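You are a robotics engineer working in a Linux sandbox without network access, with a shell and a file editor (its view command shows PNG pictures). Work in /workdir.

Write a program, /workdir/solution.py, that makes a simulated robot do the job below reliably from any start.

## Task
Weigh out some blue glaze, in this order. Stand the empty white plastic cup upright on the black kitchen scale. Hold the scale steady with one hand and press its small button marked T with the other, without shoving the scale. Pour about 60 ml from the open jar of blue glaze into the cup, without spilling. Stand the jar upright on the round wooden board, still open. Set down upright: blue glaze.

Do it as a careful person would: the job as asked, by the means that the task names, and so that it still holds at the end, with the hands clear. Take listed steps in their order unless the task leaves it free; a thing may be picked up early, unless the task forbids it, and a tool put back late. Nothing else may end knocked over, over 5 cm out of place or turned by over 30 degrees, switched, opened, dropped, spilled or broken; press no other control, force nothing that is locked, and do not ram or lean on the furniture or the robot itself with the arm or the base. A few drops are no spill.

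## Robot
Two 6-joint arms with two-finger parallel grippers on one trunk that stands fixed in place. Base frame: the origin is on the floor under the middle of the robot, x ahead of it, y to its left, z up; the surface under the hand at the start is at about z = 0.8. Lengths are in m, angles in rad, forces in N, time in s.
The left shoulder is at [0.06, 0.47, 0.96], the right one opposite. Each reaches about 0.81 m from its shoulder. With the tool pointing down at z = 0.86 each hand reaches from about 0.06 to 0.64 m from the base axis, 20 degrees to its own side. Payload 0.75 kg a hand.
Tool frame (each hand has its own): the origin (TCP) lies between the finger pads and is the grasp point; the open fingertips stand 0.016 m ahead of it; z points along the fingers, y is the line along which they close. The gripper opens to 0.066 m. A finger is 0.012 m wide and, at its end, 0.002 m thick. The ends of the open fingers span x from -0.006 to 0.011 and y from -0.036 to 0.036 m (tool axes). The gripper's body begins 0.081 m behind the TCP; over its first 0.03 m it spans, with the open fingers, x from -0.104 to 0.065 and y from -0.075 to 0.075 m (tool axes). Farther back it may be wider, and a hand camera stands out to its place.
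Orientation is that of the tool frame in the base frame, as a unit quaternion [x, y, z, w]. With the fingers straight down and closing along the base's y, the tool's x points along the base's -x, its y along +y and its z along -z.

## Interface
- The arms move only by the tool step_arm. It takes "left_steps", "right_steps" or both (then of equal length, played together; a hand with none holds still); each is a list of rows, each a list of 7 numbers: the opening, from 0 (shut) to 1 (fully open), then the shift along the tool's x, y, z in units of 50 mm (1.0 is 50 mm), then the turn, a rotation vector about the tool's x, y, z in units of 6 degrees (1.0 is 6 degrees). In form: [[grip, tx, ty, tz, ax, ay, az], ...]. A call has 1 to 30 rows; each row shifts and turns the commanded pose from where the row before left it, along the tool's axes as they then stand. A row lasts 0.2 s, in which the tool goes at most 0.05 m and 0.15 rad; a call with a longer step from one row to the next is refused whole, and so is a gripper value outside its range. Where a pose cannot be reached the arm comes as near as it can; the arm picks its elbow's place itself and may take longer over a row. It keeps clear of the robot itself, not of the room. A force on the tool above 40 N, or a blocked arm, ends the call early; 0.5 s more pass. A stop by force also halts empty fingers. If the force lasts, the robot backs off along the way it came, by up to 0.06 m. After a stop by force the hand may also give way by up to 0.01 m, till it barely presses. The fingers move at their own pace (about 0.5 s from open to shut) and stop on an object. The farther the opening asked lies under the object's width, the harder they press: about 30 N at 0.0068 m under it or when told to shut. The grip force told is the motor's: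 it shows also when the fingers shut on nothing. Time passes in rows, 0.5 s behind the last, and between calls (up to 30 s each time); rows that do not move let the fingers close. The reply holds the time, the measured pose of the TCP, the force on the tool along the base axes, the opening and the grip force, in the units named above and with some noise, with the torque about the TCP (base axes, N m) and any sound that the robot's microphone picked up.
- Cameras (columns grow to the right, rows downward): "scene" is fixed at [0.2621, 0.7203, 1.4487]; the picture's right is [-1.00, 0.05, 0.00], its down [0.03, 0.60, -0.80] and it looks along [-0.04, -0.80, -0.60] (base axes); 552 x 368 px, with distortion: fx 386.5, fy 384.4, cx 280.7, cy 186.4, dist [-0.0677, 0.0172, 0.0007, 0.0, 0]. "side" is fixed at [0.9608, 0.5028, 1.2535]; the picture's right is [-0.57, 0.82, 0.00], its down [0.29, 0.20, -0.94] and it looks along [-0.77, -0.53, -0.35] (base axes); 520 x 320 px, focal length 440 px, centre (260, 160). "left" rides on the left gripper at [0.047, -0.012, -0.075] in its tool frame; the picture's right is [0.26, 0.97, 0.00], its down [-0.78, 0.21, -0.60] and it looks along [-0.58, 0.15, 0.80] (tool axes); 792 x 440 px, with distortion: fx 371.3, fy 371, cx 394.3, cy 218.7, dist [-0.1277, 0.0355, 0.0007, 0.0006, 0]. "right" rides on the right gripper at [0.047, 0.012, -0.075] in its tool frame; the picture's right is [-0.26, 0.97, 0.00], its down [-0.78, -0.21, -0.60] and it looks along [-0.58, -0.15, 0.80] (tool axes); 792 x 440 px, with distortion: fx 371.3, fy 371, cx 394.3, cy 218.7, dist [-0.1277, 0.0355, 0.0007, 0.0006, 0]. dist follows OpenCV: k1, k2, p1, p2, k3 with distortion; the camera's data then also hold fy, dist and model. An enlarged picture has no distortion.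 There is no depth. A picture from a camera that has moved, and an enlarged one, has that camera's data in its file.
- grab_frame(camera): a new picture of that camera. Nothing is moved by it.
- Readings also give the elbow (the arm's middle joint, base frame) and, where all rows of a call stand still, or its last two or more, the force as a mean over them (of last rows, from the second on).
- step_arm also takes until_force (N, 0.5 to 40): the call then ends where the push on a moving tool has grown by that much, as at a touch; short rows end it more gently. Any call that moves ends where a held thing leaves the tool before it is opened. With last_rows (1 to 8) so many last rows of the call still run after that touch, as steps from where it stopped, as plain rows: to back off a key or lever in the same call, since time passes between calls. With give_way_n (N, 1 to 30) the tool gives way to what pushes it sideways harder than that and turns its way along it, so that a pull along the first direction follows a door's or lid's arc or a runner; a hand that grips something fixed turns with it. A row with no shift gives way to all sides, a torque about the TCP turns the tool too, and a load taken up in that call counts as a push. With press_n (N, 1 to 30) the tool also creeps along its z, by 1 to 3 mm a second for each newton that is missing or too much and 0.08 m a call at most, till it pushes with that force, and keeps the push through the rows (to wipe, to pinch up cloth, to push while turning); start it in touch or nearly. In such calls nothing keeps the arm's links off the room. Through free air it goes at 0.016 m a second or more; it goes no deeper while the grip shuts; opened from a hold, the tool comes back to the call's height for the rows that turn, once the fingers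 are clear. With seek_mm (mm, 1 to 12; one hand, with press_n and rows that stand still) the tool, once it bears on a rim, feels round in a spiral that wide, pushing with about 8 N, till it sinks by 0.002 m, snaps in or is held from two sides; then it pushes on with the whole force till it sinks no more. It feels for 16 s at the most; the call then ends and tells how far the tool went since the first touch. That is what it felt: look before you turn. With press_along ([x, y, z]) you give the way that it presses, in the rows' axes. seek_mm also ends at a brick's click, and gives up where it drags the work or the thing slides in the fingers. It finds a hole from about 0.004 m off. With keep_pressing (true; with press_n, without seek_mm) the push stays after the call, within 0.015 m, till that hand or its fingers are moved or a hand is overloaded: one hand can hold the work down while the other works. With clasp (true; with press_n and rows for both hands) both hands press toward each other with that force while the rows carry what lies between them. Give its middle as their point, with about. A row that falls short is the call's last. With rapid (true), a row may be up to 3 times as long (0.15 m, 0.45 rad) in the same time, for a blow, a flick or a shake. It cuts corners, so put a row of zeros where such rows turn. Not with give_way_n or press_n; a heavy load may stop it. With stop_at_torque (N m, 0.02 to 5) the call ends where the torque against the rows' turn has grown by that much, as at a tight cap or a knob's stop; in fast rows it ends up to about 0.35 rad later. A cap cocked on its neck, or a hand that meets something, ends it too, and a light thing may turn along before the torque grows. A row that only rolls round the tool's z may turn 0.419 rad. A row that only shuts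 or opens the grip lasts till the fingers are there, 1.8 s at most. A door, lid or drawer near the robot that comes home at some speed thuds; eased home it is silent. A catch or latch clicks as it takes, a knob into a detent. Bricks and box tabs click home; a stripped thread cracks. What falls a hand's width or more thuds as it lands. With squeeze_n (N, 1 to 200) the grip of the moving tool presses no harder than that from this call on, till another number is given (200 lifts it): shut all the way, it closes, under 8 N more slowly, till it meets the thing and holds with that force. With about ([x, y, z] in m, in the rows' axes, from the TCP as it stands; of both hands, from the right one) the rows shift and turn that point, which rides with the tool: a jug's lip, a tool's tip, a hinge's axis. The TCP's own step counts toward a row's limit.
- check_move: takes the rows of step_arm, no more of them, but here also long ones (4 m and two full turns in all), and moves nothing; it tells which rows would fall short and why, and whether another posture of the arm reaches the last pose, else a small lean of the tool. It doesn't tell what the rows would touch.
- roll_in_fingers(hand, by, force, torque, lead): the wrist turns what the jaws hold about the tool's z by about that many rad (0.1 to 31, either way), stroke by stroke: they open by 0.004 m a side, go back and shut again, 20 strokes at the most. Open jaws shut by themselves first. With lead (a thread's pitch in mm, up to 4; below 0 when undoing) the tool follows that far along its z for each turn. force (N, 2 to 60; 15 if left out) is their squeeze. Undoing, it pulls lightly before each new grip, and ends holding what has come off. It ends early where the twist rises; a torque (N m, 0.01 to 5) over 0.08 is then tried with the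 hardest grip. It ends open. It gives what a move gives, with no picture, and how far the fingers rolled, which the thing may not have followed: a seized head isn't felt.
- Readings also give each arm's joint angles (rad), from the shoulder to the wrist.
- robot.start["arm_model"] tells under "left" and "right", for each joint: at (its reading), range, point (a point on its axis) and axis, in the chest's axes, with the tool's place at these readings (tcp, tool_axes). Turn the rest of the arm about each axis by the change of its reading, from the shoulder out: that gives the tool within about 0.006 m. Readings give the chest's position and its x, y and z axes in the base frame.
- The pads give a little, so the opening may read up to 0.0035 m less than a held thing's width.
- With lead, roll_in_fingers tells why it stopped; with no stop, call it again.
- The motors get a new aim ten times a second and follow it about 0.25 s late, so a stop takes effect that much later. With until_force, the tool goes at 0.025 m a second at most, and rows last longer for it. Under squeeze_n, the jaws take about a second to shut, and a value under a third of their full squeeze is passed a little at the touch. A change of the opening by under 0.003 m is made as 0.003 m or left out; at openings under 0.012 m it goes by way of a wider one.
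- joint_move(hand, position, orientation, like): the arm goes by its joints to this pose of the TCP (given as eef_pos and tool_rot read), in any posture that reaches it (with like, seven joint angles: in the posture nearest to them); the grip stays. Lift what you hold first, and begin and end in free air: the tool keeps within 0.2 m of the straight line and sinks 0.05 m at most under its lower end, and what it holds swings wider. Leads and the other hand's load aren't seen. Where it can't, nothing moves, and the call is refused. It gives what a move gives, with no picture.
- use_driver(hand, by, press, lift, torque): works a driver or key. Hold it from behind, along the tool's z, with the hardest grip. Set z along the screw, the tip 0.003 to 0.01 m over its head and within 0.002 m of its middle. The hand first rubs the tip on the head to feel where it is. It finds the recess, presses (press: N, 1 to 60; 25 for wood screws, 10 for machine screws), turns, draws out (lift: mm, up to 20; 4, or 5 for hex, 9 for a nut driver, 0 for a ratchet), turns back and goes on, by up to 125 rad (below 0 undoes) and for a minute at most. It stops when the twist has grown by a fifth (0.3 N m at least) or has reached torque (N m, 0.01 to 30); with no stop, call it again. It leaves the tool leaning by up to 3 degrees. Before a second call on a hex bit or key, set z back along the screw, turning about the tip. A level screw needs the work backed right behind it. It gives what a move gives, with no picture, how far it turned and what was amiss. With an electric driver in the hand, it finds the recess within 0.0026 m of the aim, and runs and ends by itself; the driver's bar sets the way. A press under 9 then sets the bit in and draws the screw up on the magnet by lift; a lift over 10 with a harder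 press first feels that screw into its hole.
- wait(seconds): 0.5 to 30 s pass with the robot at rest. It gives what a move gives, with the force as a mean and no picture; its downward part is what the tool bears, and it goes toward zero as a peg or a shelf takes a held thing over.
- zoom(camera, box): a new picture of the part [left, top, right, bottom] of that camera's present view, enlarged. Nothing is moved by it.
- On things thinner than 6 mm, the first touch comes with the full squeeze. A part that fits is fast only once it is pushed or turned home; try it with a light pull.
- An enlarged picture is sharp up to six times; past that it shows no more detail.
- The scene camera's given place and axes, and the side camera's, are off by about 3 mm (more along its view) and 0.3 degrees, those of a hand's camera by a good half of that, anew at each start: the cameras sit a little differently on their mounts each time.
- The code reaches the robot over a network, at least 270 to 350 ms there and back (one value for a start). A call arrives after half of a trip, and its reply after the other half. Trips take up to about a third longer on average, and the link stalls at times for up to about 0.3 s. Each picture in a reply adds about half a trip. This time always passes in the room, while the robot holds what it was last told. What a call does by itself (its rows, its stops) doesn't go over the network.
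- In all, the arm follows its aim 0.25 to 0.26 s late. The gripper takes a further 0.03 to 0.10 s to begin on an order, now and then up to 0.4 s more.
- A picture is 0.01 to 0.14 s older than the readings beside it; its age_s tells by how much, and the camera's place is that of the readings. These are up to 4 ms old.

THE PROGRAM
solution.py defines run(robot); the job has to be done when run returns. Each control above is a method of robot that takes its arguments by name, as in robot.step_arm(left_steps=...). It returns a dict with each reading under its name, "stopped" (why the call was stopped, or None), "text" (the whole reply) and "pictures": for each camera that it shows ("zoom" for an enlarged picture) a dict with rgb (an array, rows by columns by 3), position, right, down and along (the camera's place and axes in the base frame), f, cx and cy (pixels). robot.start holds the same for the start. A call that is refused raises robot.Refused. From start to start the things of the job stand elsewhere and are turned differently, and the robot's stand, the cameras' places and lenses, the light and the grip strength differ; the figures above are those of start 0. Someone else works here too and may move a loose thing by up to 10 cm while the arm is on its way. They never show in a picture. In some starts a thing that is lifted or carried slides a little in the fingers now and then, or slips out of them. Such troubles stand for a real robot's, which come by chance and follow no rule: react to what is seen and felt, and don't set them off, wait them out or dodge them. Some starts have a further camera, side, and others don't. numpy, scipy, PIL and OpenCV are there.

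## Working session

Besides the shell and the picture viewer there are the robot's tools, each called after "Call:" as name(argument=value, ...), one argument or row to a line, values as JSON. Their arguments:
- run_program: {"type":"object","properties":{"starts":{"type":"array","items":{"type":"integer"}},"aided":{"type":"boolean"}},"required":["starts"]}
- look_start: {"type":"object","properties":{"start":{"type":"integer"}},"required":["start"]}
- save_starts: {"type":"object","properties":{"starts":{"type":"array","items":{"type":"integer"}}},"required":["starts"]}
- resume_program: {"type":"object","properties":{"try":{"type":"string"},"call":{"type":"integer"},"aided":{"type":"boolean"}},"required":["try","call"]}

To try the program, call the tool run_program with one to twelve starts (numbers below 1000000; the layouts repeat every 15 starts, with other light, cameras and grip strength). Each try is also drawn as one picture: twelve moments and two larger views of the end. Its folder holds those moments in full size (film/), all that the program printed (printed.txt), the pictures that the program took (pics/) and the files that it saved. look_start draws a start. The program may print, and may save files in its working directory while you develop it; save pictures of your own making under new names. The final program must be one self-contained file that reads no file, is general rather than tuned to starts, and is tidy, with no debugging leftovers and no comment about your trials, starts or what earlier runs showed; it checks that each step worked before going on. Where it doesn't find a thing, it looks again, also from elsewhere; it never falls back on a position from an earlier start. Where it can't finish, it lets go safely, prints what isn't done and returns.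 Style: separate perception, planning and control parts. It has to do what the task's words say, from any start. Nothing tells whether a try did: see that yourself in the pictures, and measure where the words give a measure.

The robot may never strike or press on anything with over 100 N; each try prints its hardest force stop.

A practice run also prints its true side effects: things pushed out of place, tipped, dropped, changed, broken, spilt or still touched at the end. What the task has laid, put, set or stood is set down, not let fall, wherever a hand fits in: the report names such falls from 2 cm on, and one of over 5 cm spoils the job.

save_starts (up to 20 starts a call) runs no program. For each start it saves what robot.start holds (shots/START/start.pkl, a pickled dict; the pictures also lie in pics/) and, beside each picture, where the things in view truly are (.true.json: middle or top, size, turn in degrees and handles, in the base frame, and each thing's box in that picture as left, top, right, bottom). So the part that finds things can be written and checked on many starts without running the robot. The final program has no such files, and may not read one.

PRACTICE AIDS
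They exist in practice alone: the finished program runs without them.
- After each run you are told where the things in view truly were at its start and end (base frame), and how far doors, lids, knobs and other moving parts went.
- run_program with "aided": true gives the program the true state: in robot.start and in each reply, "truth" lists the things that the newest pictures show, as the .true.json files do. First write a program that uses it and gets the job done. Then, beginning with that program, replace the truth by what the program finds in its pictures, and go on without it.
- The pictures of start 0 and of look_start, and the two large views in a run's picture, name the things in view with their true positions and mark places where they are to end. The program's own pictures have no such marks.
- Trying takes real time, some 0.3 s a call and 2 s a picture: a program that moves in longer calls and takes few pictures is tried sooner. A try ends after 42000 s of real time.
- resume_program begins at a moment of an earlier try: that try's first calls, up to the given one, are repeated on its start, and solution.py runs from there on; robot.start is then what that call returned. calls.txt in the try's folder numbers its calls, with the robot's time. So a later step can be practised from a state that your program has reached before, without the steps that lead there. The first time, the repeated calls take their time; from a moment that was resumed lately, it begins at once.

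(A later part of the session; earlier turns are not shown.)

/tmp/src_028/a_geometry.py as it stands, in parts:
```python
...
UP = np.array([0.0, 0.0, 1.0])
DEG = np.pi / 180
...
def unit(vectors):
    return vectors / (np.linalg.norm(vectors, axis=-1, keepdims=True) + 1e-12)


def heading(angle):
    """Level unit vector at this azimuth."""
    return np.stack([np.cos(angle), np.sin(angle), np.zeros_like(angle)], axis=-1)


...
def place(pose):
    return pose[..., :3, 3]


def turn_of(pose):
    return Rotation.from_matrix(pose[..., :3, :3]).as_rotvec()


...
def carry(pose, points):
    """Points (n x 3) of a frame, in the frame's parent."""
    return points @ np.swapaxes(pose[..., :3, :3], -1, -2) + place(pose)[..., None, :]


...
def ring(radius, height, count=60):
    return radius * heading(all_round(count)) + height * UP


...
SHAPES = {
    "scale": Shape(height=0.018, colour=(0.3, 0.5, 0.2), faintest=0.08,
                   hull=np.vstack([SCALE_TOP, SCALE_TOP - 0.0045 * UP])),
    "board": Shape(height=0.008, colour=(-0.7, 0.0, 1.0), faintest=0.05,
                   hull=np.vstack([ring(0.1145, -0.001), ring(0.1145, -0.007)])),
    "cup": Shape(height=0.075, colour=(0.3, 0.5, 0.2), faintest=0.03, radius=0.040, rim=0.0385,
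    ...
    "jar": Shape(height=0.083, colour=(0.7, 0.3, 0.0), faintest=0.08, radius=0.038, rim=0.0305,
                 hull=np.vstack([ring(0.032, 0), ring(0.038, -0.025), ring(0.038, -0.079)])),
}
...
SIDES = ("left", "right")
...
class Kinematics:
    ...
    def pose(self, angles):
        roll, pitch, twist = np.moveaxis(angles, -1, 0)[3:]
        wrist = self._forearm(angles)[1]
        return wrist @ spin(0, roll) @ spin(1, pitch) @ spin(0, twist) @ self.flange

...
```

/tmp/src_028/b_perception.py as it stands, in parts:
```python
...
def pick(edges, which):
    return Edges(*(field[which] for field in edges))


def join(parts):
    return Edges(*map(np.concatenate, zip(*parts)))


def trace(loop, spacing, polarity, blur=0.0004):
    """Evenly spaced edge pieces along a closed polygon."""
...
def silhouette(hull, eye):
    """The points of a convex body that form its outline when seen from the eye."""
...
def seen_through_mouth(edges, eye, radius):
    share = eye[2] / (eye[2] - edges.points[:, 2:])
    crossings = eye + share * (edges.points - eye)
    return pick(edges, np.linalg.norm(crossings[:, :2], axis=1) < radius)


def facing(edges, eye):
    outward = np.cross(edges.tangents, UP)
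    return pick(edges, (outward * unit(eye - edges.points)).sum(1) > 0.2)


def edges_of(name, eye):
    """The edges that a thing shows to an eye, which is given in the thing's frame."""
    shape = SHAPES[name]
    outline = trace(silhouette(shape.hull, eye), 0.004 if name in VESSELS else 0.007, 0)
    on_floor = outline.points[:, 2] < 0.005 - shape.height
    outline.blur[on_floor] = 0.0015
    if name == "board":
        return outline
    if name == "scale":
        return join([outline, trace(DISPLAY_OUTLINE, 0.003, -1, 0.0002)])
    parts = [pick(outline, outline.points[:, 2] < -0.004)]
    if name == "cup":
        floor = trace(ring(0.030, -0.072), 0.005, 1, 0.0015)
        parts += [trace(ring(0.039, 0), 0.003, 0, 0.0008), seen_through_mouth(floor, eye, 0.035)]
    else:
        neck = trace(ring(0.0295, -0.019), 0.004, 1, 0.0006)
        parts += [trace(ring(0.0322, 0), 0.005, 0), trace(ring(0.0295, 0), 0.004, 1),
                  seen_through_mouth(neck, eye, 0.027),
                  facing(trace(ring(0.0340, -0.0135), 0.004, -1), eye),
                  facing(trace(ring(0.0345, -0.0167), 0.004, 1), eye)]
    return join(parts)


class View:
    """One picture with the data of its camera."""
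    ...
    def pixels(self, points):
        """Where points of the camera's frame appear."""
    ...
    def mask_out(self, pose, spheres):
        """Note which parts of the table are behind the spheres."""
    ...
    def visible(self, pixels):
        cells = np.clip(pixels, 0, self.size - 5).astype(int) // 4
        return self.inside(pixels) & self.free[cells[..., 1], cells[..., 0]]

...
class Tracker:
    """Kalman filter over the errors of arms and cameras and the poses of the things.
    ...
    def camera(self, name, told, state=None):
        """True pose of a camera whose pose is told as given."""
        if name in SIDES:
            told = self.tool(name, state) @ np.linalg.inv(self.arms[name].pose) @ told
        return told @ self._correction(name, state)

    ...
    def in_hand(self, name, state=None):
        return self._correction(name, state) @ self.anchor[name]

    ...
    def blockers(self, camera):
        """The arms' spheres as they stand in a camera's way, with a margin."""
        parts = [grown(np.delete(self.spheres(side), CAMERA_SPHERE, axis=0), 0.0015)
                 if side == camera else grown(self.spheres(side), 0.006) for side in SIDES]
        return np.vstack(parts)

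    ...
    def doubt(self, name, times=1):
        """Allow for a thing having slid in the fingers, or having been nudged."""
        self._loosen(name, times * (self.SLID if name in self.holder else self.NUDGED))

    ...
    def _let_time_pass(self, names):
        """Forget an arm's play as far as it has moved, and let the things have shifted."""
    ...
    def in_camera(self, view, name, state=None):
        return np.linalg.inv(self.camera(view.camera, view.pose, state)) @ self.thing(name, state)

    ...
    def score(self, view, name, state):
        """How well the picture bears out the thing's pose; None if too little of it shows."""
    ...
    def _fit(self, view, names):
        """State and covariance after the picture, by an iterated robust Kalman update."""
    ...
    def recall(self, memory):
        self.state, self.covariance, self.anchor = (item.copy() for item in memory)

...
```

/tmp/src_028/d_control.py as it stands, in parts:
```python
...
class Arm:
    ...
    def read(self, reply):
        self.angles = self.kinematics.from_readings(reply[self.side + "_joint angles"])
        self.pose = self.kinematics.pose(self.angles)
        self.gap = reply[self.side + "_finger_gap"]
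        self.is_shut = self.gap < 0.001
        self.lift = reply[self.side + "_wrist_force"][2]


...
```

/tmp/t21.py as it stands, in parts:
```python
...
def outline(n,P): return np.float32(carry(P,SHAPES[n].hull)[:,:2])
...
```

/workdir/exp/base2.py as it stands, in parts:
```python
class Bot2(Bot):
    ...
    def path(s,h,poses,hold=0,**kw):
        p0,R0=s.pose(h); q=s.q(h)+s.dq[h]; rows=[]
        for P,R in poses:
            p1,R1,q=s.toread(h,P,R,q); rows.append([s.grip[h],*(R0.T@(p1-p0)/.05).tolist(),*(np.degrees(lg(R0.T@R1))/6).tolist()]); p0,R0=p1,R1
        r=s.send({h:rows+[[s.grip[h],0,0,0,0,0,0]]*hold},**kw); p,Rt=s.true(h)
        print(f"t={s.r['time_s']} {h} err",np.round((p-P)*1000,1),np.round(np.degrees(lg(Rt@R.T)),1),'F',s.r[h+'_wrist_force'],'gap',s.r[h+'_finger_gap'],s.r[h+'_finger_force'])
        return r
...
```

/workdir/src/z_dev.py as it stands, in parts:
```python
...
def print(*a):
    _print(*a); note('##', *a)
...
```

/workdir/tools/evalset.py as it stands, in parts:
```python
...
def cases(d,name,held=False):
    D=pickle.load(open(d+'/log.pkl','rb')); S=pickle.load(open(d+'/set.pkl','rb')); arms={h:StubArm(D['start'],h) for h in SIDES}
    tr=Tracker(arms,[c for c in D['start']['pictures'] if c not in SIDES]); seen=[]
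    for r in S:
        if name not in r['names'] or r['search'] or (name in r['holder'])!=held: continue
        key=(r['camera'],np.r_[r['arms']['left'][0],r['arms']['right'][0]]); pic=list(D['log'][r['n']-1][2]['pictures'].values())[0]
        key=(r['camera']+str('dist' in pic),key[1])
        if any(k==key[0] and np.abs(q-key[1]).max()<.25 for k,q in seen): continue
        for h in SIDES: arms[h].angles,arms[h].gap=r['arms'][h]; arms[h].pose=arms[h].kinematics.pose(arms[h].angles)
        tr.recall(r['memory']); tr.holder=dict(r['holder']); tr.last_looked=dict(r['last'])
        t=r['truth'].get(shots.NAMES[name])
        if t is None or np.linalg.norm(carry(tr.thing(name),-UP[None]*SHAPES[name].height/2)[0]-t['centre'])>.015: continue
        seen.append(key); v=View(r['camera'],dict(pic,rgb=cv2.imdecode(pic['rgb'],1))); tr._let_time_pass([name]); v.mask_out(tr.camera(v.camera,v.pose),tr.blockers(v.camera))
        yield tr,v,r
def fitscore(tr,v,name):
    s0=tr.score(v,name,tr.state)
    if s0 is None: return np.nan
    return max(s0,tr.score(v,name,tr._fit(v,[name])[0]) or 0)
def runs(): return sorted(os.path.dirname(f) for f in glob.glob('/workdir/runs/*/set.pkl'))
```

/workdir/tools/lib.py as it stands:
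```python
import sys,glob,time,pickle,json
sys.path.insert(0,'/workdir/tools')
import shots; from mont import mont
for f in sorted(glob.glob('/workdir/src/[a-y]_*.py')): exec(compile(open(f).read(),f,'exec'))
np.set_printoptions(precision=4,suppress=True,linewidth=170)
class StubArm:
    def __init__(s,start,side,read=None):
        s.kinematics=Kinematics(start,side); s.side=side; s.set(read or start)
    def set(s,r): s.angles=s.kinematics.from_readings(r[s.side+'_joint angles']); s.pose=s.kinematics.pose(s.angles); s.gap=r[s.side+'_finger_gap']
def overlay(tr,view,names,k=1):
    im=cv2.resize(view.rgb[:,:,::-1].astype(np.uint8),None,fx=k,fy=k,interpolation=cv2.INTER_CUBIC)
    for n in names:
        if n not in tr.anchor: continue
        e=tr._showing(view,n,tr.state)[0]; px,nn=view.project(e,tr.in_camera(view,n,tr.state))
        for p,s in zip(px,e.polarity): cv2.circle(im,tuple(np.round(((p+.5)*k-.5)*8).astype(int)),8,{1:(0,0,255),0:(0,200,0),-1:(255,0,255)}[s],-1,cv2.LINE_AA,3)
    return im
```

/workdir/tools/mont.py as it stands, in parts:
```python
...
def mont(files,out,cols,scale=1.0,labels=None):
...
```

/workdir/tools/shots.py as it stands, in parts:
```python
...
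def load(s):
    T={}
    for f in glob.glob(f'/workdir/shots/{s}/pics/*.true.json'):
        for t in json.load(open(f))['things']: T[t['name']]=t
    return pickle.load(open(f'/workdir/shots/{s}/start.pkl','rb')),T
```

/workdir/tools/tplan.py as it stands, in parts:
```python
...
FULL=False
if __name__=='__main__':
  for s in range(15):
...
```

```bash
cd /workdir; grep -h "OWN\|grip right 0 \|grip left 0 " runs/032_start90019/out.txt | cut -c1-170; echo; sed -n '/grasp (.cup/,/place_cup ====/p' runs/032_start45016/out.txt | cut -c1-170 | head -120;  grep -h "OWN" runs/032_start45016/out.txt | cut -c1-170
```

```text
[50 t=129.0] grip left 0 -> 0.0038
[51 t=130.6] grip left 0 -> 0.0038
[74 t=168.5] grip right 0 -> 0.0
[77 t=175.5] grip left 0 -> 0.0
[117 t=241.4] grip right 0 -> 0.0053
[118 t=243.0] grip right 0 -> 0.0046
[120] OWN jar score 0.72 shift (-0.8 0.6 -8.0) turn (4.1 -0.8 -1.0) before (7 -1 1) tilt 1/2 own (7 2 -8) tilt 4/2 gap 0.0046
[129] OWN jar score 0.76 shift (-1.6 -1.5 -2.1) turn (2.0 0.8 -0.6) before (6 -2 2) tilt 1/2 own (5 -0 -0) tilt 2/2 gap 0.0046
[134] OWN jar score 0.79 shift (0.1 -4.3 -0.6) turn (4.7 -1.4 -1.4) before (4 2 2) tilt 24/24 own (4 1 1) tilt 23/24 gap 0.0046
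[138] OWN jar score 0.80 shift (-0.5 -4.6 -0.7) turn (6.9 -1.2 -1.9) before (5 2 1) tilt 27/27 own (5 2 1) tilt 26/27 gap 0.0046
[142] OWN jar score 0.81 shift (-0.8 -5.2 0.8) turn (6.0 1.0 -1.6) before (5 1 3) tilt 30/30 own (4 1 4) tilt 31/30 gap 0.0046
[146] OWN jar score 0.76 shift (-0.1 -5.5 -1.5) turn (4.8 -1.0 -1.3) before (5 2 2) tilt 33/33 own (4 1 1) tilt 32/33 gap 0.0046
[150] OWN jar score 0.83 shift (0.1 -5.4 -1.8) turn (5.9 -1.5 -1.7) before (6 3 3) tilt 36/36 own (5 2 1) tilt 35/36 gap 0.0046
[154] OWN jar score 0.80 shift (0.4 -5.6 -1.0) turn (6.0 -1.6 -1.8) before (5 2 2) tilt 39/39 own (5 1 1) tilt 38/39 gap 0.0046
[158] OWN jar score 0.80 shift (-0.0 -4.8 -0.1) turn (6.7 -1.1 -1.9) before (5 2 1) tilt 42/42 own (5 2 1) tilt 41/42 gap 0.0046
[162] OWN jar score 0.74 shift (0.6 -5.1 -2.0) turn (5.6 -1.0 -1.3) before (5 2 2) tilt 45/45 own (4 1 0) tilt 44/45 gap 0.0046
[166] OWN jar score 0.73 shift (0.4 -4.7 0.2) turn (6.4 -1.3 -1.5) before (3 3 1) tilt 48/48 own (4 2 0) tilt 47/48 gap 0.0046
[170] OWN jar score 0.70 shift (0.5 -4.7 -0.5) turn (6.3 -1.3 -1.7) before (4 2 1) tilt 51/51 own (5 2 0) tilt 49/51 gap 0.0046
[174] OWN jar score 0.68 shift (1.0 -4.4 0.3) turn (6.5 -1.4 -1.6) before (3 2 2) tilt 54/54 own (5 2 1) tilt 53/54 gap 0.0046
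[179] OWN jar score 0.72 shift (0.7 -4.7 -0.0) turn (6.1 -1.4 -1.6) before (4 2 1) tilt 57/58 own (5 1 0) tilt 56/58 gap 0.0046
[184] OWN jar score 0.69 shift (1.3 -4.3 -0.7) turn (5.3 -0.9 -1.1) before (4 2 1) tilt 61/61 own (4 2 -1) tilt 60/61 gap 0.0046
[195] OWN jar score 0.74 shift (-0.6 -4.0 -1.2) turn (5.2 -0.6 -1.7) before (6 2 1) tilt 1/2 own (6 2 -0) tilt 6/2 gap 0.0038

[42 t=122.3] grasp ('cup', 'scale', False) left grip (124 124 7)
[43 t=125.0] grip left 0.03 -> 0.0301
[44 t=128.7] move left (266 217 943) lean 6 err (-1 -1 1) q (-53 -4 117 5 65 35)
[45 t=128.7] observe left cup 0.80(-1 -0 0) jar! 0.35(-3 -5 1)
[46 t=131.9] reach left (266 217 910) lean 6 err (0.3 -1.1 0.9) F 5.4 other -2.3 gap 0.0301
[47 t=131.9] observe left cup! -0.04(-28 53 0)
[48 t=131.9] observe sceneZ cup! 0.03(-28 53 0)
[49 t=131.9] observe sideZ cup! 0.04(-28 53 0)
[50 t=131.9] observe left cup! -0.04(-28 53 0)
[51 t=131.9] observe sceneZ cup! 0.02(-28 53 0)
[52 t=131.9] observe sideZ cup 0.62(-25 45 -0)
[53 t=138.5] reach left (269 210 873) lean 6 err (0.3 0.4 0.2) F 6.8 other -1.6 gap 0.0301
[54 t=138.5] observe left cup! 0.02(-25 45 -0)
[55 t=138.5] observe sceneZ cup! -0.03(-25 45 -0)
[56 t=138.5] observe sideZ cup 0.58(-24 44 -0)
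[57 t=143.5] grip left 0 -> 0.0
[58 t=144.6] grip left 0 -> 0.0
[59 t=146.6] reach left (270 210 901) lean 6 err (-0.7 -1.0 -2.3) F -10.2 other -0.9 gap 0.0
## Setback: the cup is not in the fingers.
[60 t=148.3] grip left 0.03 -> 0.0301
[61 t=151.0] reach left (269 209 970) lean 6 err (-1.2 0.2 -1.2) F -9.8 other -0.8 gap 0.0301
[62 t=151.0] observe sceneZ scale 0.84(-3 -3 -1)
[63 t=151.0] observe sceneZ cup! -0.11(-25 44 -0)
[64 t=151.0] observe sideZ cup 0.67(-24 43 -0)
[65 t=156.9] move left (240 360 1080) lean 0 err (0 0 4) q (-30 -28 112 -1 97 5)
[66 t=156.9] observe sceneZ cup! -0.10(-24 43 -0)
[67 t=156.9] observe sideZ cup 0.66(-23 42 -0)
[67 t=156.9] grasp ('cup', 'scale', False) left grip (124 124 7)
[67 t=156.9] grip left 0.03 -> 0.0301
[68 t=162.7] move left (271 205 943) lean 6 err (-1 1 -1) q (-54 -1 115 5 66 34)
[69 t=162.7] observe left cup! -0.04(-23 42 -0) jar! 0.39(-3 -6 1)
[70 t=162.7] observe sceneZ cup! -0.04(-23 42 -0)
[71 t=162.7] observe sideZ cup 0.69(-23 40 -0)
[72 t=167.2] reach left (272 204 909) lean 6 err (-1.0 -0.5 0.1) F 7.5 other 0.1 gap 0.0301
[73 t=167.2] observe left cup! -0.06(-23 40 -0)
[74 t=167.2] observe sceneZ cup! -0.04(-23 40 -0)
[75 t=167.2] observe sideZ cup 0.72(-22 40 -0)
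[76 t=171.7] reach left (272 203 873) lean 6 err (1.4 -0.1 0.3) F 7.2 other 0.1 gap 0.0301
[77 t=171.7] observe left cup! -0.01(-22 40 -0)
[78 t=171.7] observe sceneZ cup! -0.06(-22 40 -0)
[79 t=171.7] observe sideZ cup 0.66(-21 39 -0)
[80 t=176.6] grip left 0 -> 0.0
[81 t=177.7] grip left 0 -> 0.0
[82 t=179.8] reach left (274 205 901) lean 6 err (0.2 1.3 -3.2) F -10.0 other 0.0 gap 0.0
## Setback: the cup is not in the fingers.
[83 t=181.4] grip left 0.03 -> 0.0301
[84 t=184.2] reach left (274 205 970) lean 6 err (-0.5 0.4 0.1) F -10.5 other 0.5 gap 0.0301
[85 t=184.2] observe sceneZ scale 0.84(-2 -4 -1)
[86 t=184.2] observe sceneZ cup! -0.07(-22 41 -0)
[87 t=184.2] observe sideZ cup 0.71(-22 40 -0)
[88 t=190.2] move left (240 360 1080) lean 0 err (-2 -1 1) q (-30 -28 112 -1 98 5)
[89 t=190.2] observe sceneZ cup! -0.06(-22 40 -0)
[90 t=190.2] observe sideZ cup 0.73(-21 39 -0)
[90 t=190.2] grasp ('cup', 'scale', False) left grip (124 124 7)
[90 t=190.2] grip left 0.03 -> 0.0301
[91 t=196.0] move left (273 202 943) lean 6 err (1 1 1) q (-53 -1 114 5 66 34)
[92 t=196.0] observe left cup! -0.06(-21 39 -0) jar! 0.27(-3 -7 1)
[93 t=196.0] observe sceneZ cup! -0.06(-21 39 -0)
[94 t=196.0] observe sideZ cup 0.76(-21 38 -0)
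[95 t=200.7] reach left (274 202 909) lean 6 err (-0.2 -0.3 0.3) F 6.6 other 0.4 gap 0.0301
[96 t=200.7] observe left cup! -0.01(-21 38 -0)
[97 t=200.7] observe sceneZ cup! -0.09(-21 38 -0)
[98 t=200.7] observe sideZ cup 0.74(-21 38 -0)
[101 t=207.2] reach left (274 201 873) lean 6 err (-0.3 2.3 -1.5) F -7.1 other -0.9 gap 0.0301
[102 t=207.2] observe left cup! 0.06(-21 38 -0)
[103 t=207.2] observe sceneZ cup! -0.11(-21 38 -0)
[104 t=207.2] observe sideZ cup 0.65(-20 37 -0)
[105 t=212.0] grip left 0 -> 0.0
[106 t=213.2] grip left 0 -> 0.0
[107 t=215.2] reach left (274 202 904) lean 6 err (-0.0 0.3 -2.7) F -9.9 other -0.4 gap 0.0
## Setback: the cup is not in the fingers.
[108 t=216.9] grip left 0.03 -> 0.0301
[109 t=219.6] reach left (274 202 970) lean 6 err (0.6 0.2 -0.2) F -8.5 other 0.1 gap 0.0301
[110 t=223.3] move left (240 360 1080) lean 0 err (-2 0 2) q (-30 -28 113 -1 97 5)
[111 t=223.3] observe sceneZ scale 0.84(-2 -4 -1)
[112 t=223.3] observe sceneZ cup 0.74(-1 -1 -0)
[113 t=223.3] observe sceneZ cup 0.74(-1 -1 -0)
[113 t=223.3] grasp ('cup', 'scale', False) left grip (124 124 7)
[113 t=223.3] grip left 0.03 -> 0.0301
[114 t=229.9] move left (294 164 943) lean 6 err (1 1 2) q (-54 7 104 5 68 35)
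[115 t=229.9] observe left cup 0.87(-1 -1 -0) jar! 0.41(-3 -6 0)
[116 t=233.1] reach left (294 164 909) lean 6 err (0.2 -0.8 -0.9) F 7.0 other 0.4 gap 0.0301
[117 t=233.1] observe left cup 0.85(-0 -1 -0)
[119 t=237.0] reach left (294 164 873) lean 6 err (-0.1 -0.0 -0.6) F 3.9 other -0.3 gap 0.0301
[120 t=237.0] observe left cup 0.86(-0 -1 -0)
[121 t=240.4] grip left 0 -> 0.0022
[122 t=241.4] grip left 0 -> 0.0022
[123 t=243.5] reach left (296 164 903) lean 6 err (-0.0 0.8 -4.5) F -9.0 other 0.6 gap 0.0019
[124 t=243.5] observe sceneZ cup 0.77(0 -0 2) tilt 1/1
[125 t=243.5] observe sceneZ scale 0.84(-3 -3 -1)
[126 t=251.1] move left (304 17 918) lean 6 err (-1 -1 3) q (-61 31 73 1 72 78)
[127 t=251.1] observe sceneZ cup 0.92(2 -1 5) tilt 1/0
[128 t=251.1] observe left scale 0.74(-2 -3 -1) jar 0.66(-3 -4 0)
[131 t=256.6] reach left (304 17 900) lean 6 err (1.3 -0.4 -0.7) F -5.7 other 0.5 gap 0.0019
[132 t=257.9] reach left (305 16 894) lean 6 err (0.5 -1.1 0.3) F 6.0 other 0.0 gap 0.0019
[133 t=259.0] reach left (306 15 892) lean 7 err (-0.0 0.0 0.9) F 7.4 other -0.1 gap 0.0019
[134 t=260.0] reach left (306 15 890) lean 7 err (0.6 -1.2 2.7) F 13.2 other 0.3 gap 0.0019
[134 t=260.0] touch left True off (2.5 -2.7 5.2)
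[135 t=260.0] observe left scale 0.80(-2 -3 -1) jar 0.58(-3 -4 0)
[136 t=262.8] grip left 0.01 -> 0.0099
[137 t=264.5] grip left 0.023 -> 0.023
[138 t=267.5] reach left (306 14 962) lean 7 err (0.9 -0.1 -8.9) F -8.7 other -0.1 gap 0.023
[139 t=267.5] observe left scale 0.70(-2 -3 -1) cup 0.87(-2 -2 -0) jar 0.63(-3 -4 0)
[140 t=267.5] observe sceneZ scale 0.84(-2 -3 -1)
[141 t=267.5] observe sceneZ cup 0.90(-2 -3 -0)
[141 t=267.5] place_cup =========== (-1.1 -0.4 0.5 0.7 -2.4 -1.4) (0.1 -0.1 0.2 -1.5 2.1 2.3) cpu 5.0
[191] OWN jar score 0.61 shift (-2.3 1.8 0.2) turn (-9.1 0.7 2.3) before (-7 -3 1) tilt 1/2 own (-3 1 2) tilt 8/2 gap 0.0032
[200] OWN jar score 0.66 shift (0.2 0.3 3.2) turn (-7.6 0.4 1.5) before (-2 -3 -1) tilt 0/1 own (0 1 2) tilt 7/1 gap 0.0032
[205] OWN jar score 0.71 shift (0.3 1.7 1.7) turn (-9.1 -0.4 2.1) before (-2 -3 -0) tilt 24/25 own (-1 2 2) tilt 25/25 gap 0.0032
[209] OWN jar score 0.71 shift (0.3 1.9 0.6) turn (-6.5 0.4 1.3) before (-2 -3 -1) tilt 28/28 own (-1 -0 -0) tilt 29/28 gap 0.0032
[213] OWN jar score 0.65 shift (-0.8 2.9 1.3) turn (-8.6 -0.9 2.2) before (-1 -2 -0) tilt 31/31 own (-0 1 1) tilt 31/31 gap 0.0032
[217] OWN jar score 0.64 shift (0.1 2.3 1.4) turn (-8.6 -1.1 2.0) before (-1 -4 -1) tilt 34/34 own (-1 1 0) tilt 34/34 gap 0.0032
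[221] OWN jar score 0.59 shift (0.0 3.9 -1.0) turn (-8.4 -1.3 2.5) before (-2 -2 2) tilt 37/37 own (-1 0 1) tilt 37/37 gap 0.0032
[225] OWN jar score 0.63 shift (-0.4 1.4 0.1) turn (-6.1 -0.1 1.2) before (-0 -3 1) tilt 40/40 own (1 0 1) tilt 41/40 gap 0.0032
[229] OWN jar score 0.65 shift (-0.3 0.9 -1.8) turn (-7.5 -0.6 1.4) before (-2 -2 4) tilt 43/43 own (1 2 3) tilt 43/43 gap 0.0032
[233] OWN jar score 0.63 shift (0.3 5.2 1.8) turn (-8.5 -0.7 2.3) before (-0 -1 1) tilt 46/46 own (-2 1 2) tilt 46/46 gap 0.0032
[237] OWN jar score 0.61 shift (-0.0 3.4 -3.4) turn (-11.2 0.3 2.3) before (-1 -3 3) tilt 49/49 own (3 0 1) tilt 50/49 gap 0.0032
[241] OWN jar score 0.48 shift (1.3 4.8 1.7) turn (-9.6 -1.4 2.0) before (1 -1 3) tilt 52/52 own (-1 2 2) tilt 52/52 gap 0.0032
[245] OWN jar score 0.48 shift (1.7 3.9 -1.0) turn (-8.2 -0.4 1.2) before (-1 -1 3) tilt 55/55 own (-0 1 2) tilt 55/55 gap 0.0032
[250] OWN jar score 0.66 shift (0.6 3.9 2.7) turn (-9.3 -1.4 2.1) before (1 -2 1) tilt 59/59 own (-1 2 2) tilt 58/59 gap 0.0032
[255] OWN jar score 0.53 shift (1.3 3.4 3.6) turn (-9.2 -1.3 1.9) before (1 -2 2) tilt 62/62 own (-1 3 2) tilt 62/62 gap 0.0032
[266] OWN jar score 0.70 shift (0.3 2.3 -2.8) turn (-5.7 0.9 0.9) before (-4 -2 2) tilt 0/3 own (-2 -1 -1) tilt 6/3 gap 0.0029
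```

```bash
cd /workdir; cat > tools/own.py <<'EOF'
exec(open('/workdir/tools/evalset.py').read())
def owns(d):
    D=pickle.load(open(d+'/log.pkl','rb')); S=pickle.load(open(d+'/own.pkl','rb')); arms={h:StubArm(D['start'],h) for h in SIDES}
    tr=Tracker(arms,[c for c in D['start']['pictures'] if c not in SIDES])
    for r in S:
        pic=list(D['log'][r['n']-1][2]['pictures'].values())[0]
        for h in SIDES: arms[h].angles,arms[h].gap=r['arms'][h]; arms[h].pose=arms[h].kinematics.pose(arms[h].angles)
        tr.recall(r['memory']); tr.holder=dict(r['holder']); tr.last_looked=dict(r['last'])
        v=View(r['camera'],dict(pic,rgb=cv2.imdecode(pic['rgb'],1))); v.mask_out(tr.camera(v.camera,v.pose),tr.blockers(v.camera))
        yield tr,v,r
EOF
cat > /tmp/t41.py <<'EOF'
exec(open('/workdir/tools/own.py').read())
ims=[]
for d,n in (('032_start90019',142),('032_start45016',213)):
    for tr,v,r in owns('/workdir/runs/'+d):
        if r['n']!=n: continue
        c=v.pixels(place(tr.in_camera(v,'jar'))).astype(int); x0=max(c[0]-190,0)
        ims.append(overlay(tr,v,['jar'],2)[:600,2*x0:2*x0+760])
        tr.doubt('jar',6); tr.state,tr.covariance=tr._fit(v,['jar']); ims.append(overlay(tr,v,['jar'],2)[:600,2*x0:2*x0+760])
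mont(ims,'/workdir/view/a.png',2,1,['belief','fit']*2)
EOF
python3 /tmp/t41.py
```

```text
(no output)
```

View /workdir/view/a.png

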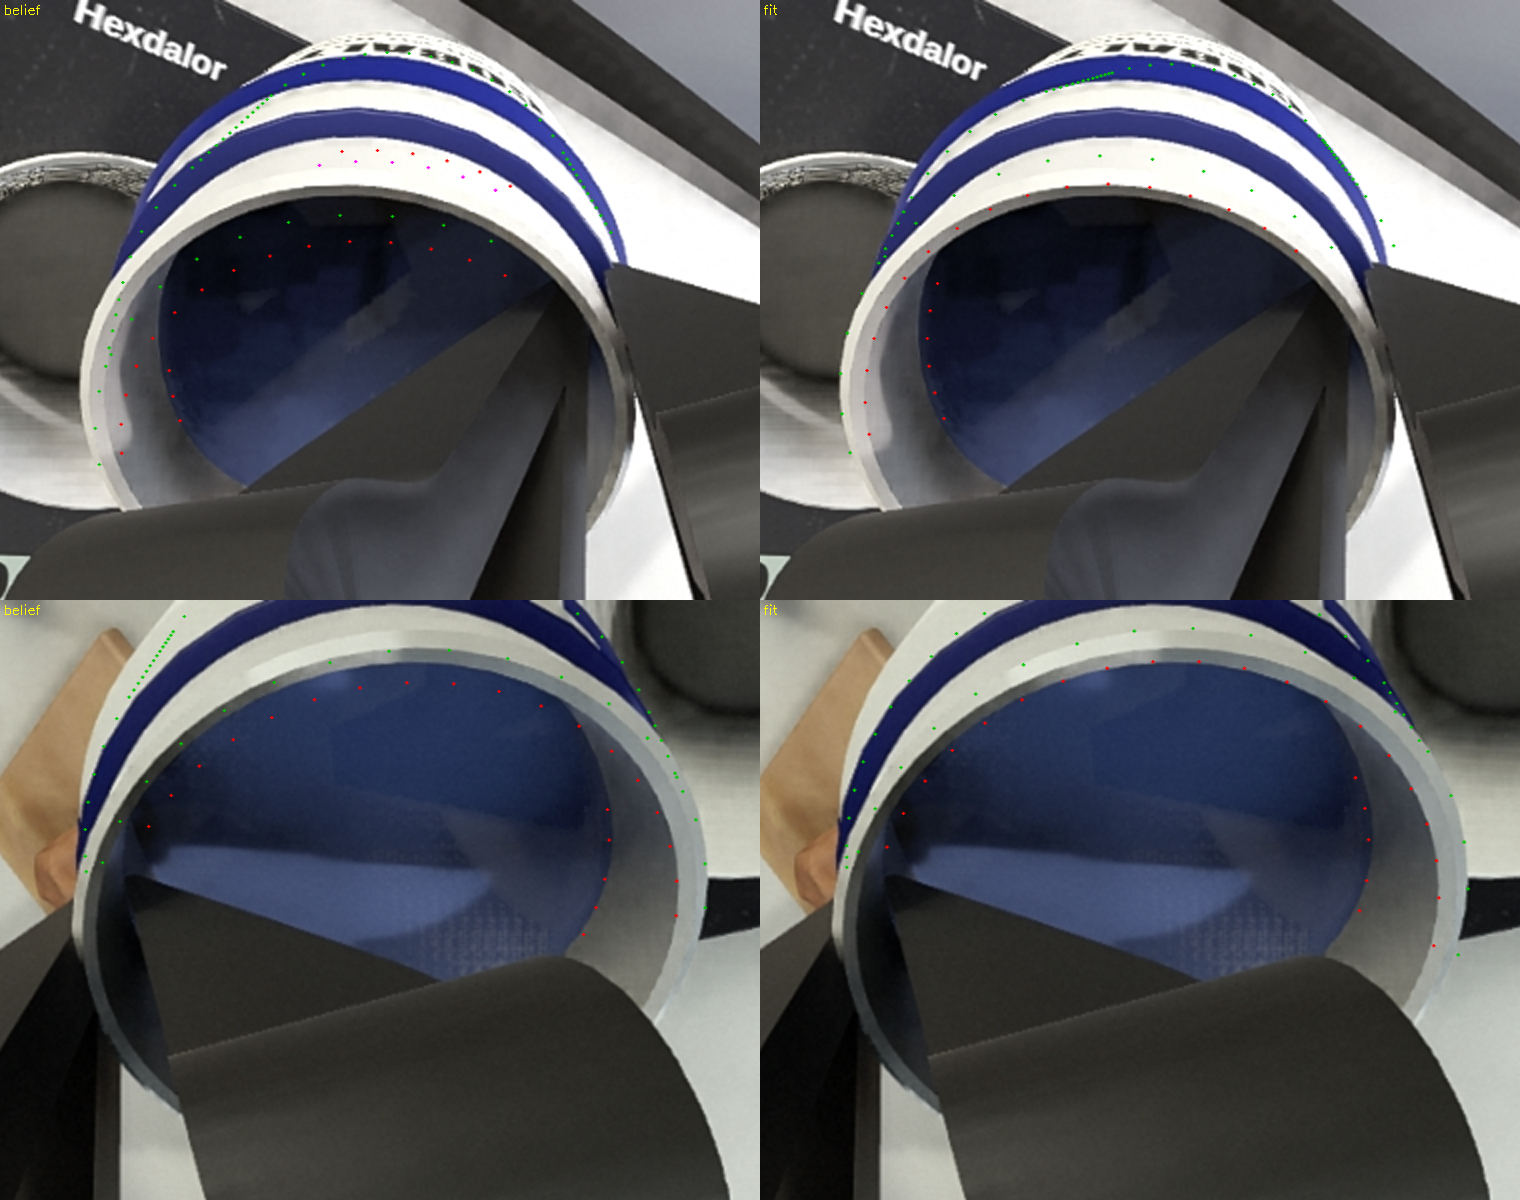

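```bash
cd /workdir; cat > /tmp/t42.py <<'EOF'
exec(open('/workdir/tools/evalset.py').read())
_e=edges_of
def edges_of(name,eye):
    if name!='jar': return _e(name,eye)
    shape=SHAPES[name]; outline=trace(silhouette(shape.hull,eye),.004,0); outline.blur[outline.points[:,2]<.005-shape.height]=.0015
    neck = trace(ring(0.0295, -0.019), 0.004, 1, 0.0006)
    return join([pick(outline,outline.points[:,2]<-.024),trace(ring(.0322,0),.005,0),trace(ring(.0295,0),.004,1),seen_through_mouth(neck,eye,.027)])
RS=np.arange(.028,.0421,.00025); ZS=-np.arange(0,.042,.00025)
def work(d):
    out=[]
    D=pickle.load(open(d+'/log.pkl','rb')); S=pickle.load(open(d+'/set.pkl','rb')); arms={h:StubArm(D['start'],h) for h in SIDES}
    tr=Tracker(arms,[c for c in D['start']['pictures'] if c not in SIDES]); name='jar'
    for r in S:
        if name not in r['names'] or r['search'] or name in r['holder'] or name not in r['ok']: continue
        for h in SIDES: arms[h].angles,arms[h].gap=r['arms'][h]; arms[h].pose=arms[h].kinematics.pose(arms[h].angles)
        tr.recall(r['memory']); tr.holder=dict(r['holder']); tr.last_looked=dict(r['last'])
        pic=list(D['log'][r['n']-1][2]['pictures'].values())[0]
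        v=View(r['camera'],dict(pic,rgb=cv2.imdecode(pic['rgb'],1))); tr._let_time_pass([name]); v.mask_out(tr.camera(v.camera,v.pose),tr.blockers(v.camera))
        if v.focal[0]/tr.in_camera(v,name)[2,3]<1800: continue
        st=tr._fit(v,[name])[0]
        if (tr.score(v,name,st) or 0)<.55: continue
        C=tr.in_camera(v,name,st); eye=place(np.linalg.inv(C)); az=np.arctan2(eye[1],eye[0])+np.linspace(-.35,.35,15)
        P=RS[None,:,None,None]*heading(az)[None,None]+ZS[:,None,None,None]*UP
        px=v.pixels(carry(C,P.reshape(-1,3))); ok=v.visible(px).reshape(P.shape[:3])
        g=map_coordinates(np.log(v.rgb[...,2]+20)-np.log(v.rgb[...,0]+20),[px[:,1],px[:,0]],order=1).reshape(P.shape[:3])
        m=np.where(ok.mean(2)>.7,(g*ok).sum(2)/np.maximum(ok.sum(2),1),np.nan)
        out.append((np.degrees(np.arctan2(np.hypot(*eye[:2])-.034,eye[2]+.015)),m))
    return out
if __name__=='__main__':
    with Pool(2) as p: R=sum(p.map(work,runs()[-20:]),[])
    pickle.dump(R,open('/tmp/t42.pkl','wb'))
    j=np.argmin(abs(RS-.034))
    for a,m in sorted(R,key=lambda x:x[0]):
        col=m[:,j]; base=np.nanmedian(col[8:24]) if np.isfinite(col[8:24]).any() else np.nan
        b=(col-base>.35).astype(int); e=np.flatnonzero(np.diff(b)); print(f'{a:.0f}',(ZS[e]*1e3).round(1))
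EOF
python3 /tmp/t42.py 2>&1 | grep -v Warn
```

```text
-0 []
0 []
2 []
3 []
5 []
5 [ -8.5 -35.8]
5 []
5 []
6 []
6 []
6 []
6 []
6 []
7 []
7 []
7 []
7 []
8 []
8 []
9 []
10 [ -5.8 -19.8]
11 []
11 [ -6.  -19.8]
11 []
11 [ -5.5 -19.8]
11 []
11 []
12 []
12 [ -7.5 -18.8]
12 []
12 []
12 []
12 [ -8.2 -19. ]
12 []
12 []
12 []
13 []
13 []
13 []
13 []
13 []
13 []
13 []
13 []
13 []
14 []
14 []
14 []
14 []
14 []
14 []
14 []
15 []
15 []
15 []
15 []
16 []
16 []
16 []
16 []
16 []
16 []
16 []
16 []
16 []
17 []
17 []
17 []
17 []
18 []
18 []
18 []
18 []
18 []
18 []
19 []
22 []
22 []
23 []
24 []
24 []
24 []
25 []
25 []
25 []
25 [-10.8 -17.5]
25 []
26 [-10.  -12.8]
26 [-10.  -13.2]
26 [-10.  -15.2]
26 [-10.2 -12.2]
27 [-11.2 -17.8 -32.8]
27 [-10.2 -14.8]
29 []
29 [-11.5 -17.5]
29 []
30 [-11.8 -17.5]
30 [-11.8 -17.2]
30 []
30 [-11.8 -17.2 -33.5]
31 [-12.2 -17.8 -32.2]
32 [-12.5 -17.2 -32.2]
32 [-13.  -17.8 -32.8]
32 [-11.5 -17.2]
34 []
35 []
35 [-12.5 -17.5 -31.5]
36 [-12.2 -17.2]
36 [-12.2 -17.2]
36 [-12. -17.]
36 []
37 [-12.5 -17.  -31. ]
37 [-12.5 -17.  -31. ]
37 [-12.5 -17.5 -31.2]
37 [-12.5 -17.2 -31. ]
38 [-12.8 -17.5 -31. ]
40 [-12.8 -17.2 -30.8]
40 [-12.8 -17.2 -30.8]
40 [-12.8 -17.5 -31. ]
40 [-12.2 -16.8]
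41 [-13.2 -18. ]
41 [-12.8 -17.2 -30.5 -41.5]
41 [-13.  -17.2 -30.8]
42 [-12.2 -16.8 -29.8 -41.2]
42 [-12.2 -16.8 -29.8 -41.2]
44 [-12.5 -17.  -29.5 -40.8]
44 []
45 [-13. -17. -30. -41.]
45 [-13. -17. -30. -41.]
45 [-14.5 -15.2 -30.5]
45 [-13.  -17.2]
45 [-13.  -17.2]
45 [-13. -17.]
45 []
45 [-13.  -17.  -30.  -40.8]
46 [-13.2 -17.  -30.  -41. ]
46 [-12.8 -17.  -29.5 -40.8]
46 [-12.8 -16.8 -29.5 -40.8]
47 [-13.  -17.  -30.2 -41.2]
47 [-13.2 -17.  -30.  -40.8]
47 [-13.8 -17.5 -30.5 -41.5]
48 [-13.  -16.8 -29.5 -40. ]
48 [-13.  -17.2 -30.  -40.2]
48 [-13.2 -17.  -29.8 -40.5]
48 [-12.8 -17.2]
48 [-12.8 -17. ]
49 [-13.  -17.2]
50 [-13.2 -17.  -29.5 -40.8]
53 [-13.2 -17. ]
53 [-13.5 -17.  -29.2 -39.8]
54 [-13.5 -16.8]
54 [-13.5 -17. ]
54 [-13.2 -16.8]
55 [-13.5 -16.8]
57 [-13.5 -17.  -29.  -39.5]
58 [-13.2 -16.8 -28.8 -39. ]
58 [-13.5 -16.8 -29.  -39.2]
62 [-13.8 -17.  -29.  -39.2]
62 [-13.8 -17. ]
62 [-13.8 -17. ]
62 [-14.2 -16.8 -29.5 -39. ]
64 []
64 [-14. -17.]
74 [-14.5 -16.8 -28.2 -38. ]
75 []
```

```bash
cd /workdir; cat > /tmp/t43.py <<'EOF'
exec(open('/workdir/tools/own.py').read())
_e=edges_of; H0=SHAPES['jar']
def mk(thr,up,sh):
    global edges_of
    SHAPES['jar']=H0._replace(hull=np.vstack([ring(0.032,0),ring(0.038,sh),ring(0.038,-0.079)]))
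    def fc(e,eye): return pick(e,(np.cross(e.tangents,UP)*unit(eye-e.points)).sum(1)>thr)
    def edges_of(name,eye):
        if name!='jar': return _e(name,eye)
        shape=SHAPES[name]; outline=trace(silhouette(shape.hull,eye),.004,0); outline.blur[outline.points[:,2]<.005-shape.height]=.0015
        neck = trace(ring(0.0295, -0.019), 0.004, 1, 0.0006)
        return join([pick(outline,outline.points[:,2]<-.004),trace(ring(.0322,0),.005,0),trace(ring(.0295,0),.004,1),seen_through_mouth(neck,eye,.027),
                 fc(trace(ring(*up),.004,-1),eye),fc(trace(ring(.0344,-.0167),.004,1),eye)])
VAR=[(.2,(.034,-.0135),-.025),(.2,(.032,-.015),-.025),(.03,(.032,-.015),-.025),(.03,(.032,-.015),-.028)]
def work(d):
    out=[]
    for held in (False,True):
        for tr,v,r in cases(d,'jar',held):
            row=[]
            for var in VAR: mk(*var); row.append(fitscore(tr,v,'jar'))
            near=v.camera in SIDES and tr.in_camera(v,'jar')[2,3]<.2
            out.append((('held ' if held else '')+('near' if near else 'hand' if v.camera in SIDES else v.camera),row))
    return out
if __name__=='__main__':
    for var in VAR:
        mk(*var); print(var)
        for d in ('032_start90019','032_start45016'):
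            A=[]
            for tr,v,r in owns('/workdir/runs/'+d):
                a=tr.in_hand('jar'); tr.doubt('jar',6); tr.state,tr.covariance=tr._fit(v,['jar']); D=np.linalg.inv(a)@tr.in_hand('jar')
                if not A: ref=tr.in_hand('jar')
                E=np.linalg.inv(ref)@tr.in_hand('jar')
                A.append(np.r_[tr.score(v,'jar',tr.state),place(D)*1e3,turn_of(D)/DEG,place(E)*1e3,turn_of(E)[0]/DEG])
            A=np.array(A); print('  ',d,A.mean(0)[:7].round(2),'sd',A.std(0)[7:].round(1),'ptp',np.ptp(A,axis=0)[7:].round(1))
    with Pool(2) as p: R=sum(p.map(work,runs()[-14:]),[])
    for k in sorted({x[0] for x in R}):
        A=np.array([x[1] for x in R if x[0]==k]); print(k,len(A),np.nanmean(A,0).round(3),np.nanpercentile(A,10,axis=0).round(2))
EOF
python3 /tmp/t43.py 2>&1 | grep -v Warn
```

```text
(0.2, (0.034, -0.0135), -0.025)
   032_start90019 [ 0.74  0.04 -4.27 -1.07  5.56 -0.92 -1.42] sd [0.5 0.6 0.6 0.6] ptp [1.8 2.1 2.  2. ]
   032_start45016 [ 0.64  0.27  2.99  0.6  -8.26 -0.55  1.89] sd [0.3 0.9 1.8 1.2] ptp [1.3 3.5 6.5 3.7]
(0.2, (0.032, -0.015), -0.025)
   032_start90019 [ 0.74 -0.28 -4.49 -1.    5.8  -0.54 -1.6 ] sd [0.4 0.6 2.6 0.7] ptp [ 1.7  2.3 12.1  3.8]
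   032_start45016 [ 0.64  0.27  2.99  0.6  -8.26 -0.55  1.89] sd [0.3 0.9 1.8 1.2] ptp [1.3 3.5 6.5 3.7]
(0.03, (0.032, -0.015), -0.025)
   032_start90019 [ 0.76 -0.42 -4.75 -0.8   5.78 -0.83 -1.59] sd [0.5 0.6 1.1 1.6] ptp [1.9 2.5 4.3 7.7]
   032_start45016 [ 0.65  0.2   3.28  0.11 -6.21 -0.48  1.47] sd [0.4 0.6 1.6 3.7] ptp [ 1.3  2.3  4.7 11.5]
(0.03, (0.032, -0.015), -0.028)
   032_start90019 [ 0.77 -0.54 -4.8  -0.27  5.19 -0.8  -1.62] sd [0.5 0.5 1.  1.8] ptp [1.8 2.2 2.9 6.3]
   032_start45016 [ 0.68  0.1   3.44  0.84 -5.84 -0.38  1.4 ] sd [0.4 0.5 1.3 3. ] ptp [ 1.7  1.8  5.1 11.5]
hand 116 [0.557 0.571 0.589 0.583] [0.28 0.27 0.39 0.33]
held hand 57 [0.546 0.551 0.55  0.549] [0.31 0.32 0.33 0.32]
held near 12 [0.691 0.695 0.696 0.698] [0.48 0.48 0.49 0.51]
held scene 45 [0.573 0.589 0.597 0.611] [0.4  0.41 0.4  0.41]
near 95 [0.683 0.692 0.702 0.692] [0.53 0.53 0.56 0.54]
scene 35 [0.716 0.732 0.742 0.747] [0.62 0.63 0.65 0.66]
side 1 [0.607 0.593 0.534 0.542] [0.61 0.59 0.53 0.54]
```

```bash
cd /workdir; python3 - <<'EOF'
import sys; sys.path.insert(0,'tools'); from ed import sub
sub('b_perception.py',("unit(eye - edges.points)).sum(1) > 0.2)","unit(eye - edges.points)).sum(1) > 0.03)"),("ring(0.0340, -0.0135)","ring(0.0320, -0.015)"),("ring(0.0345, -0.0167)","ring(0.0344, -0.0167)"))
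sub('a_geometry.py',("ring(0.038, -0.025)","ring(0.038, -0.027)"))
EOF
python3 /tmp/t41.py
```

```text
(no output)
```

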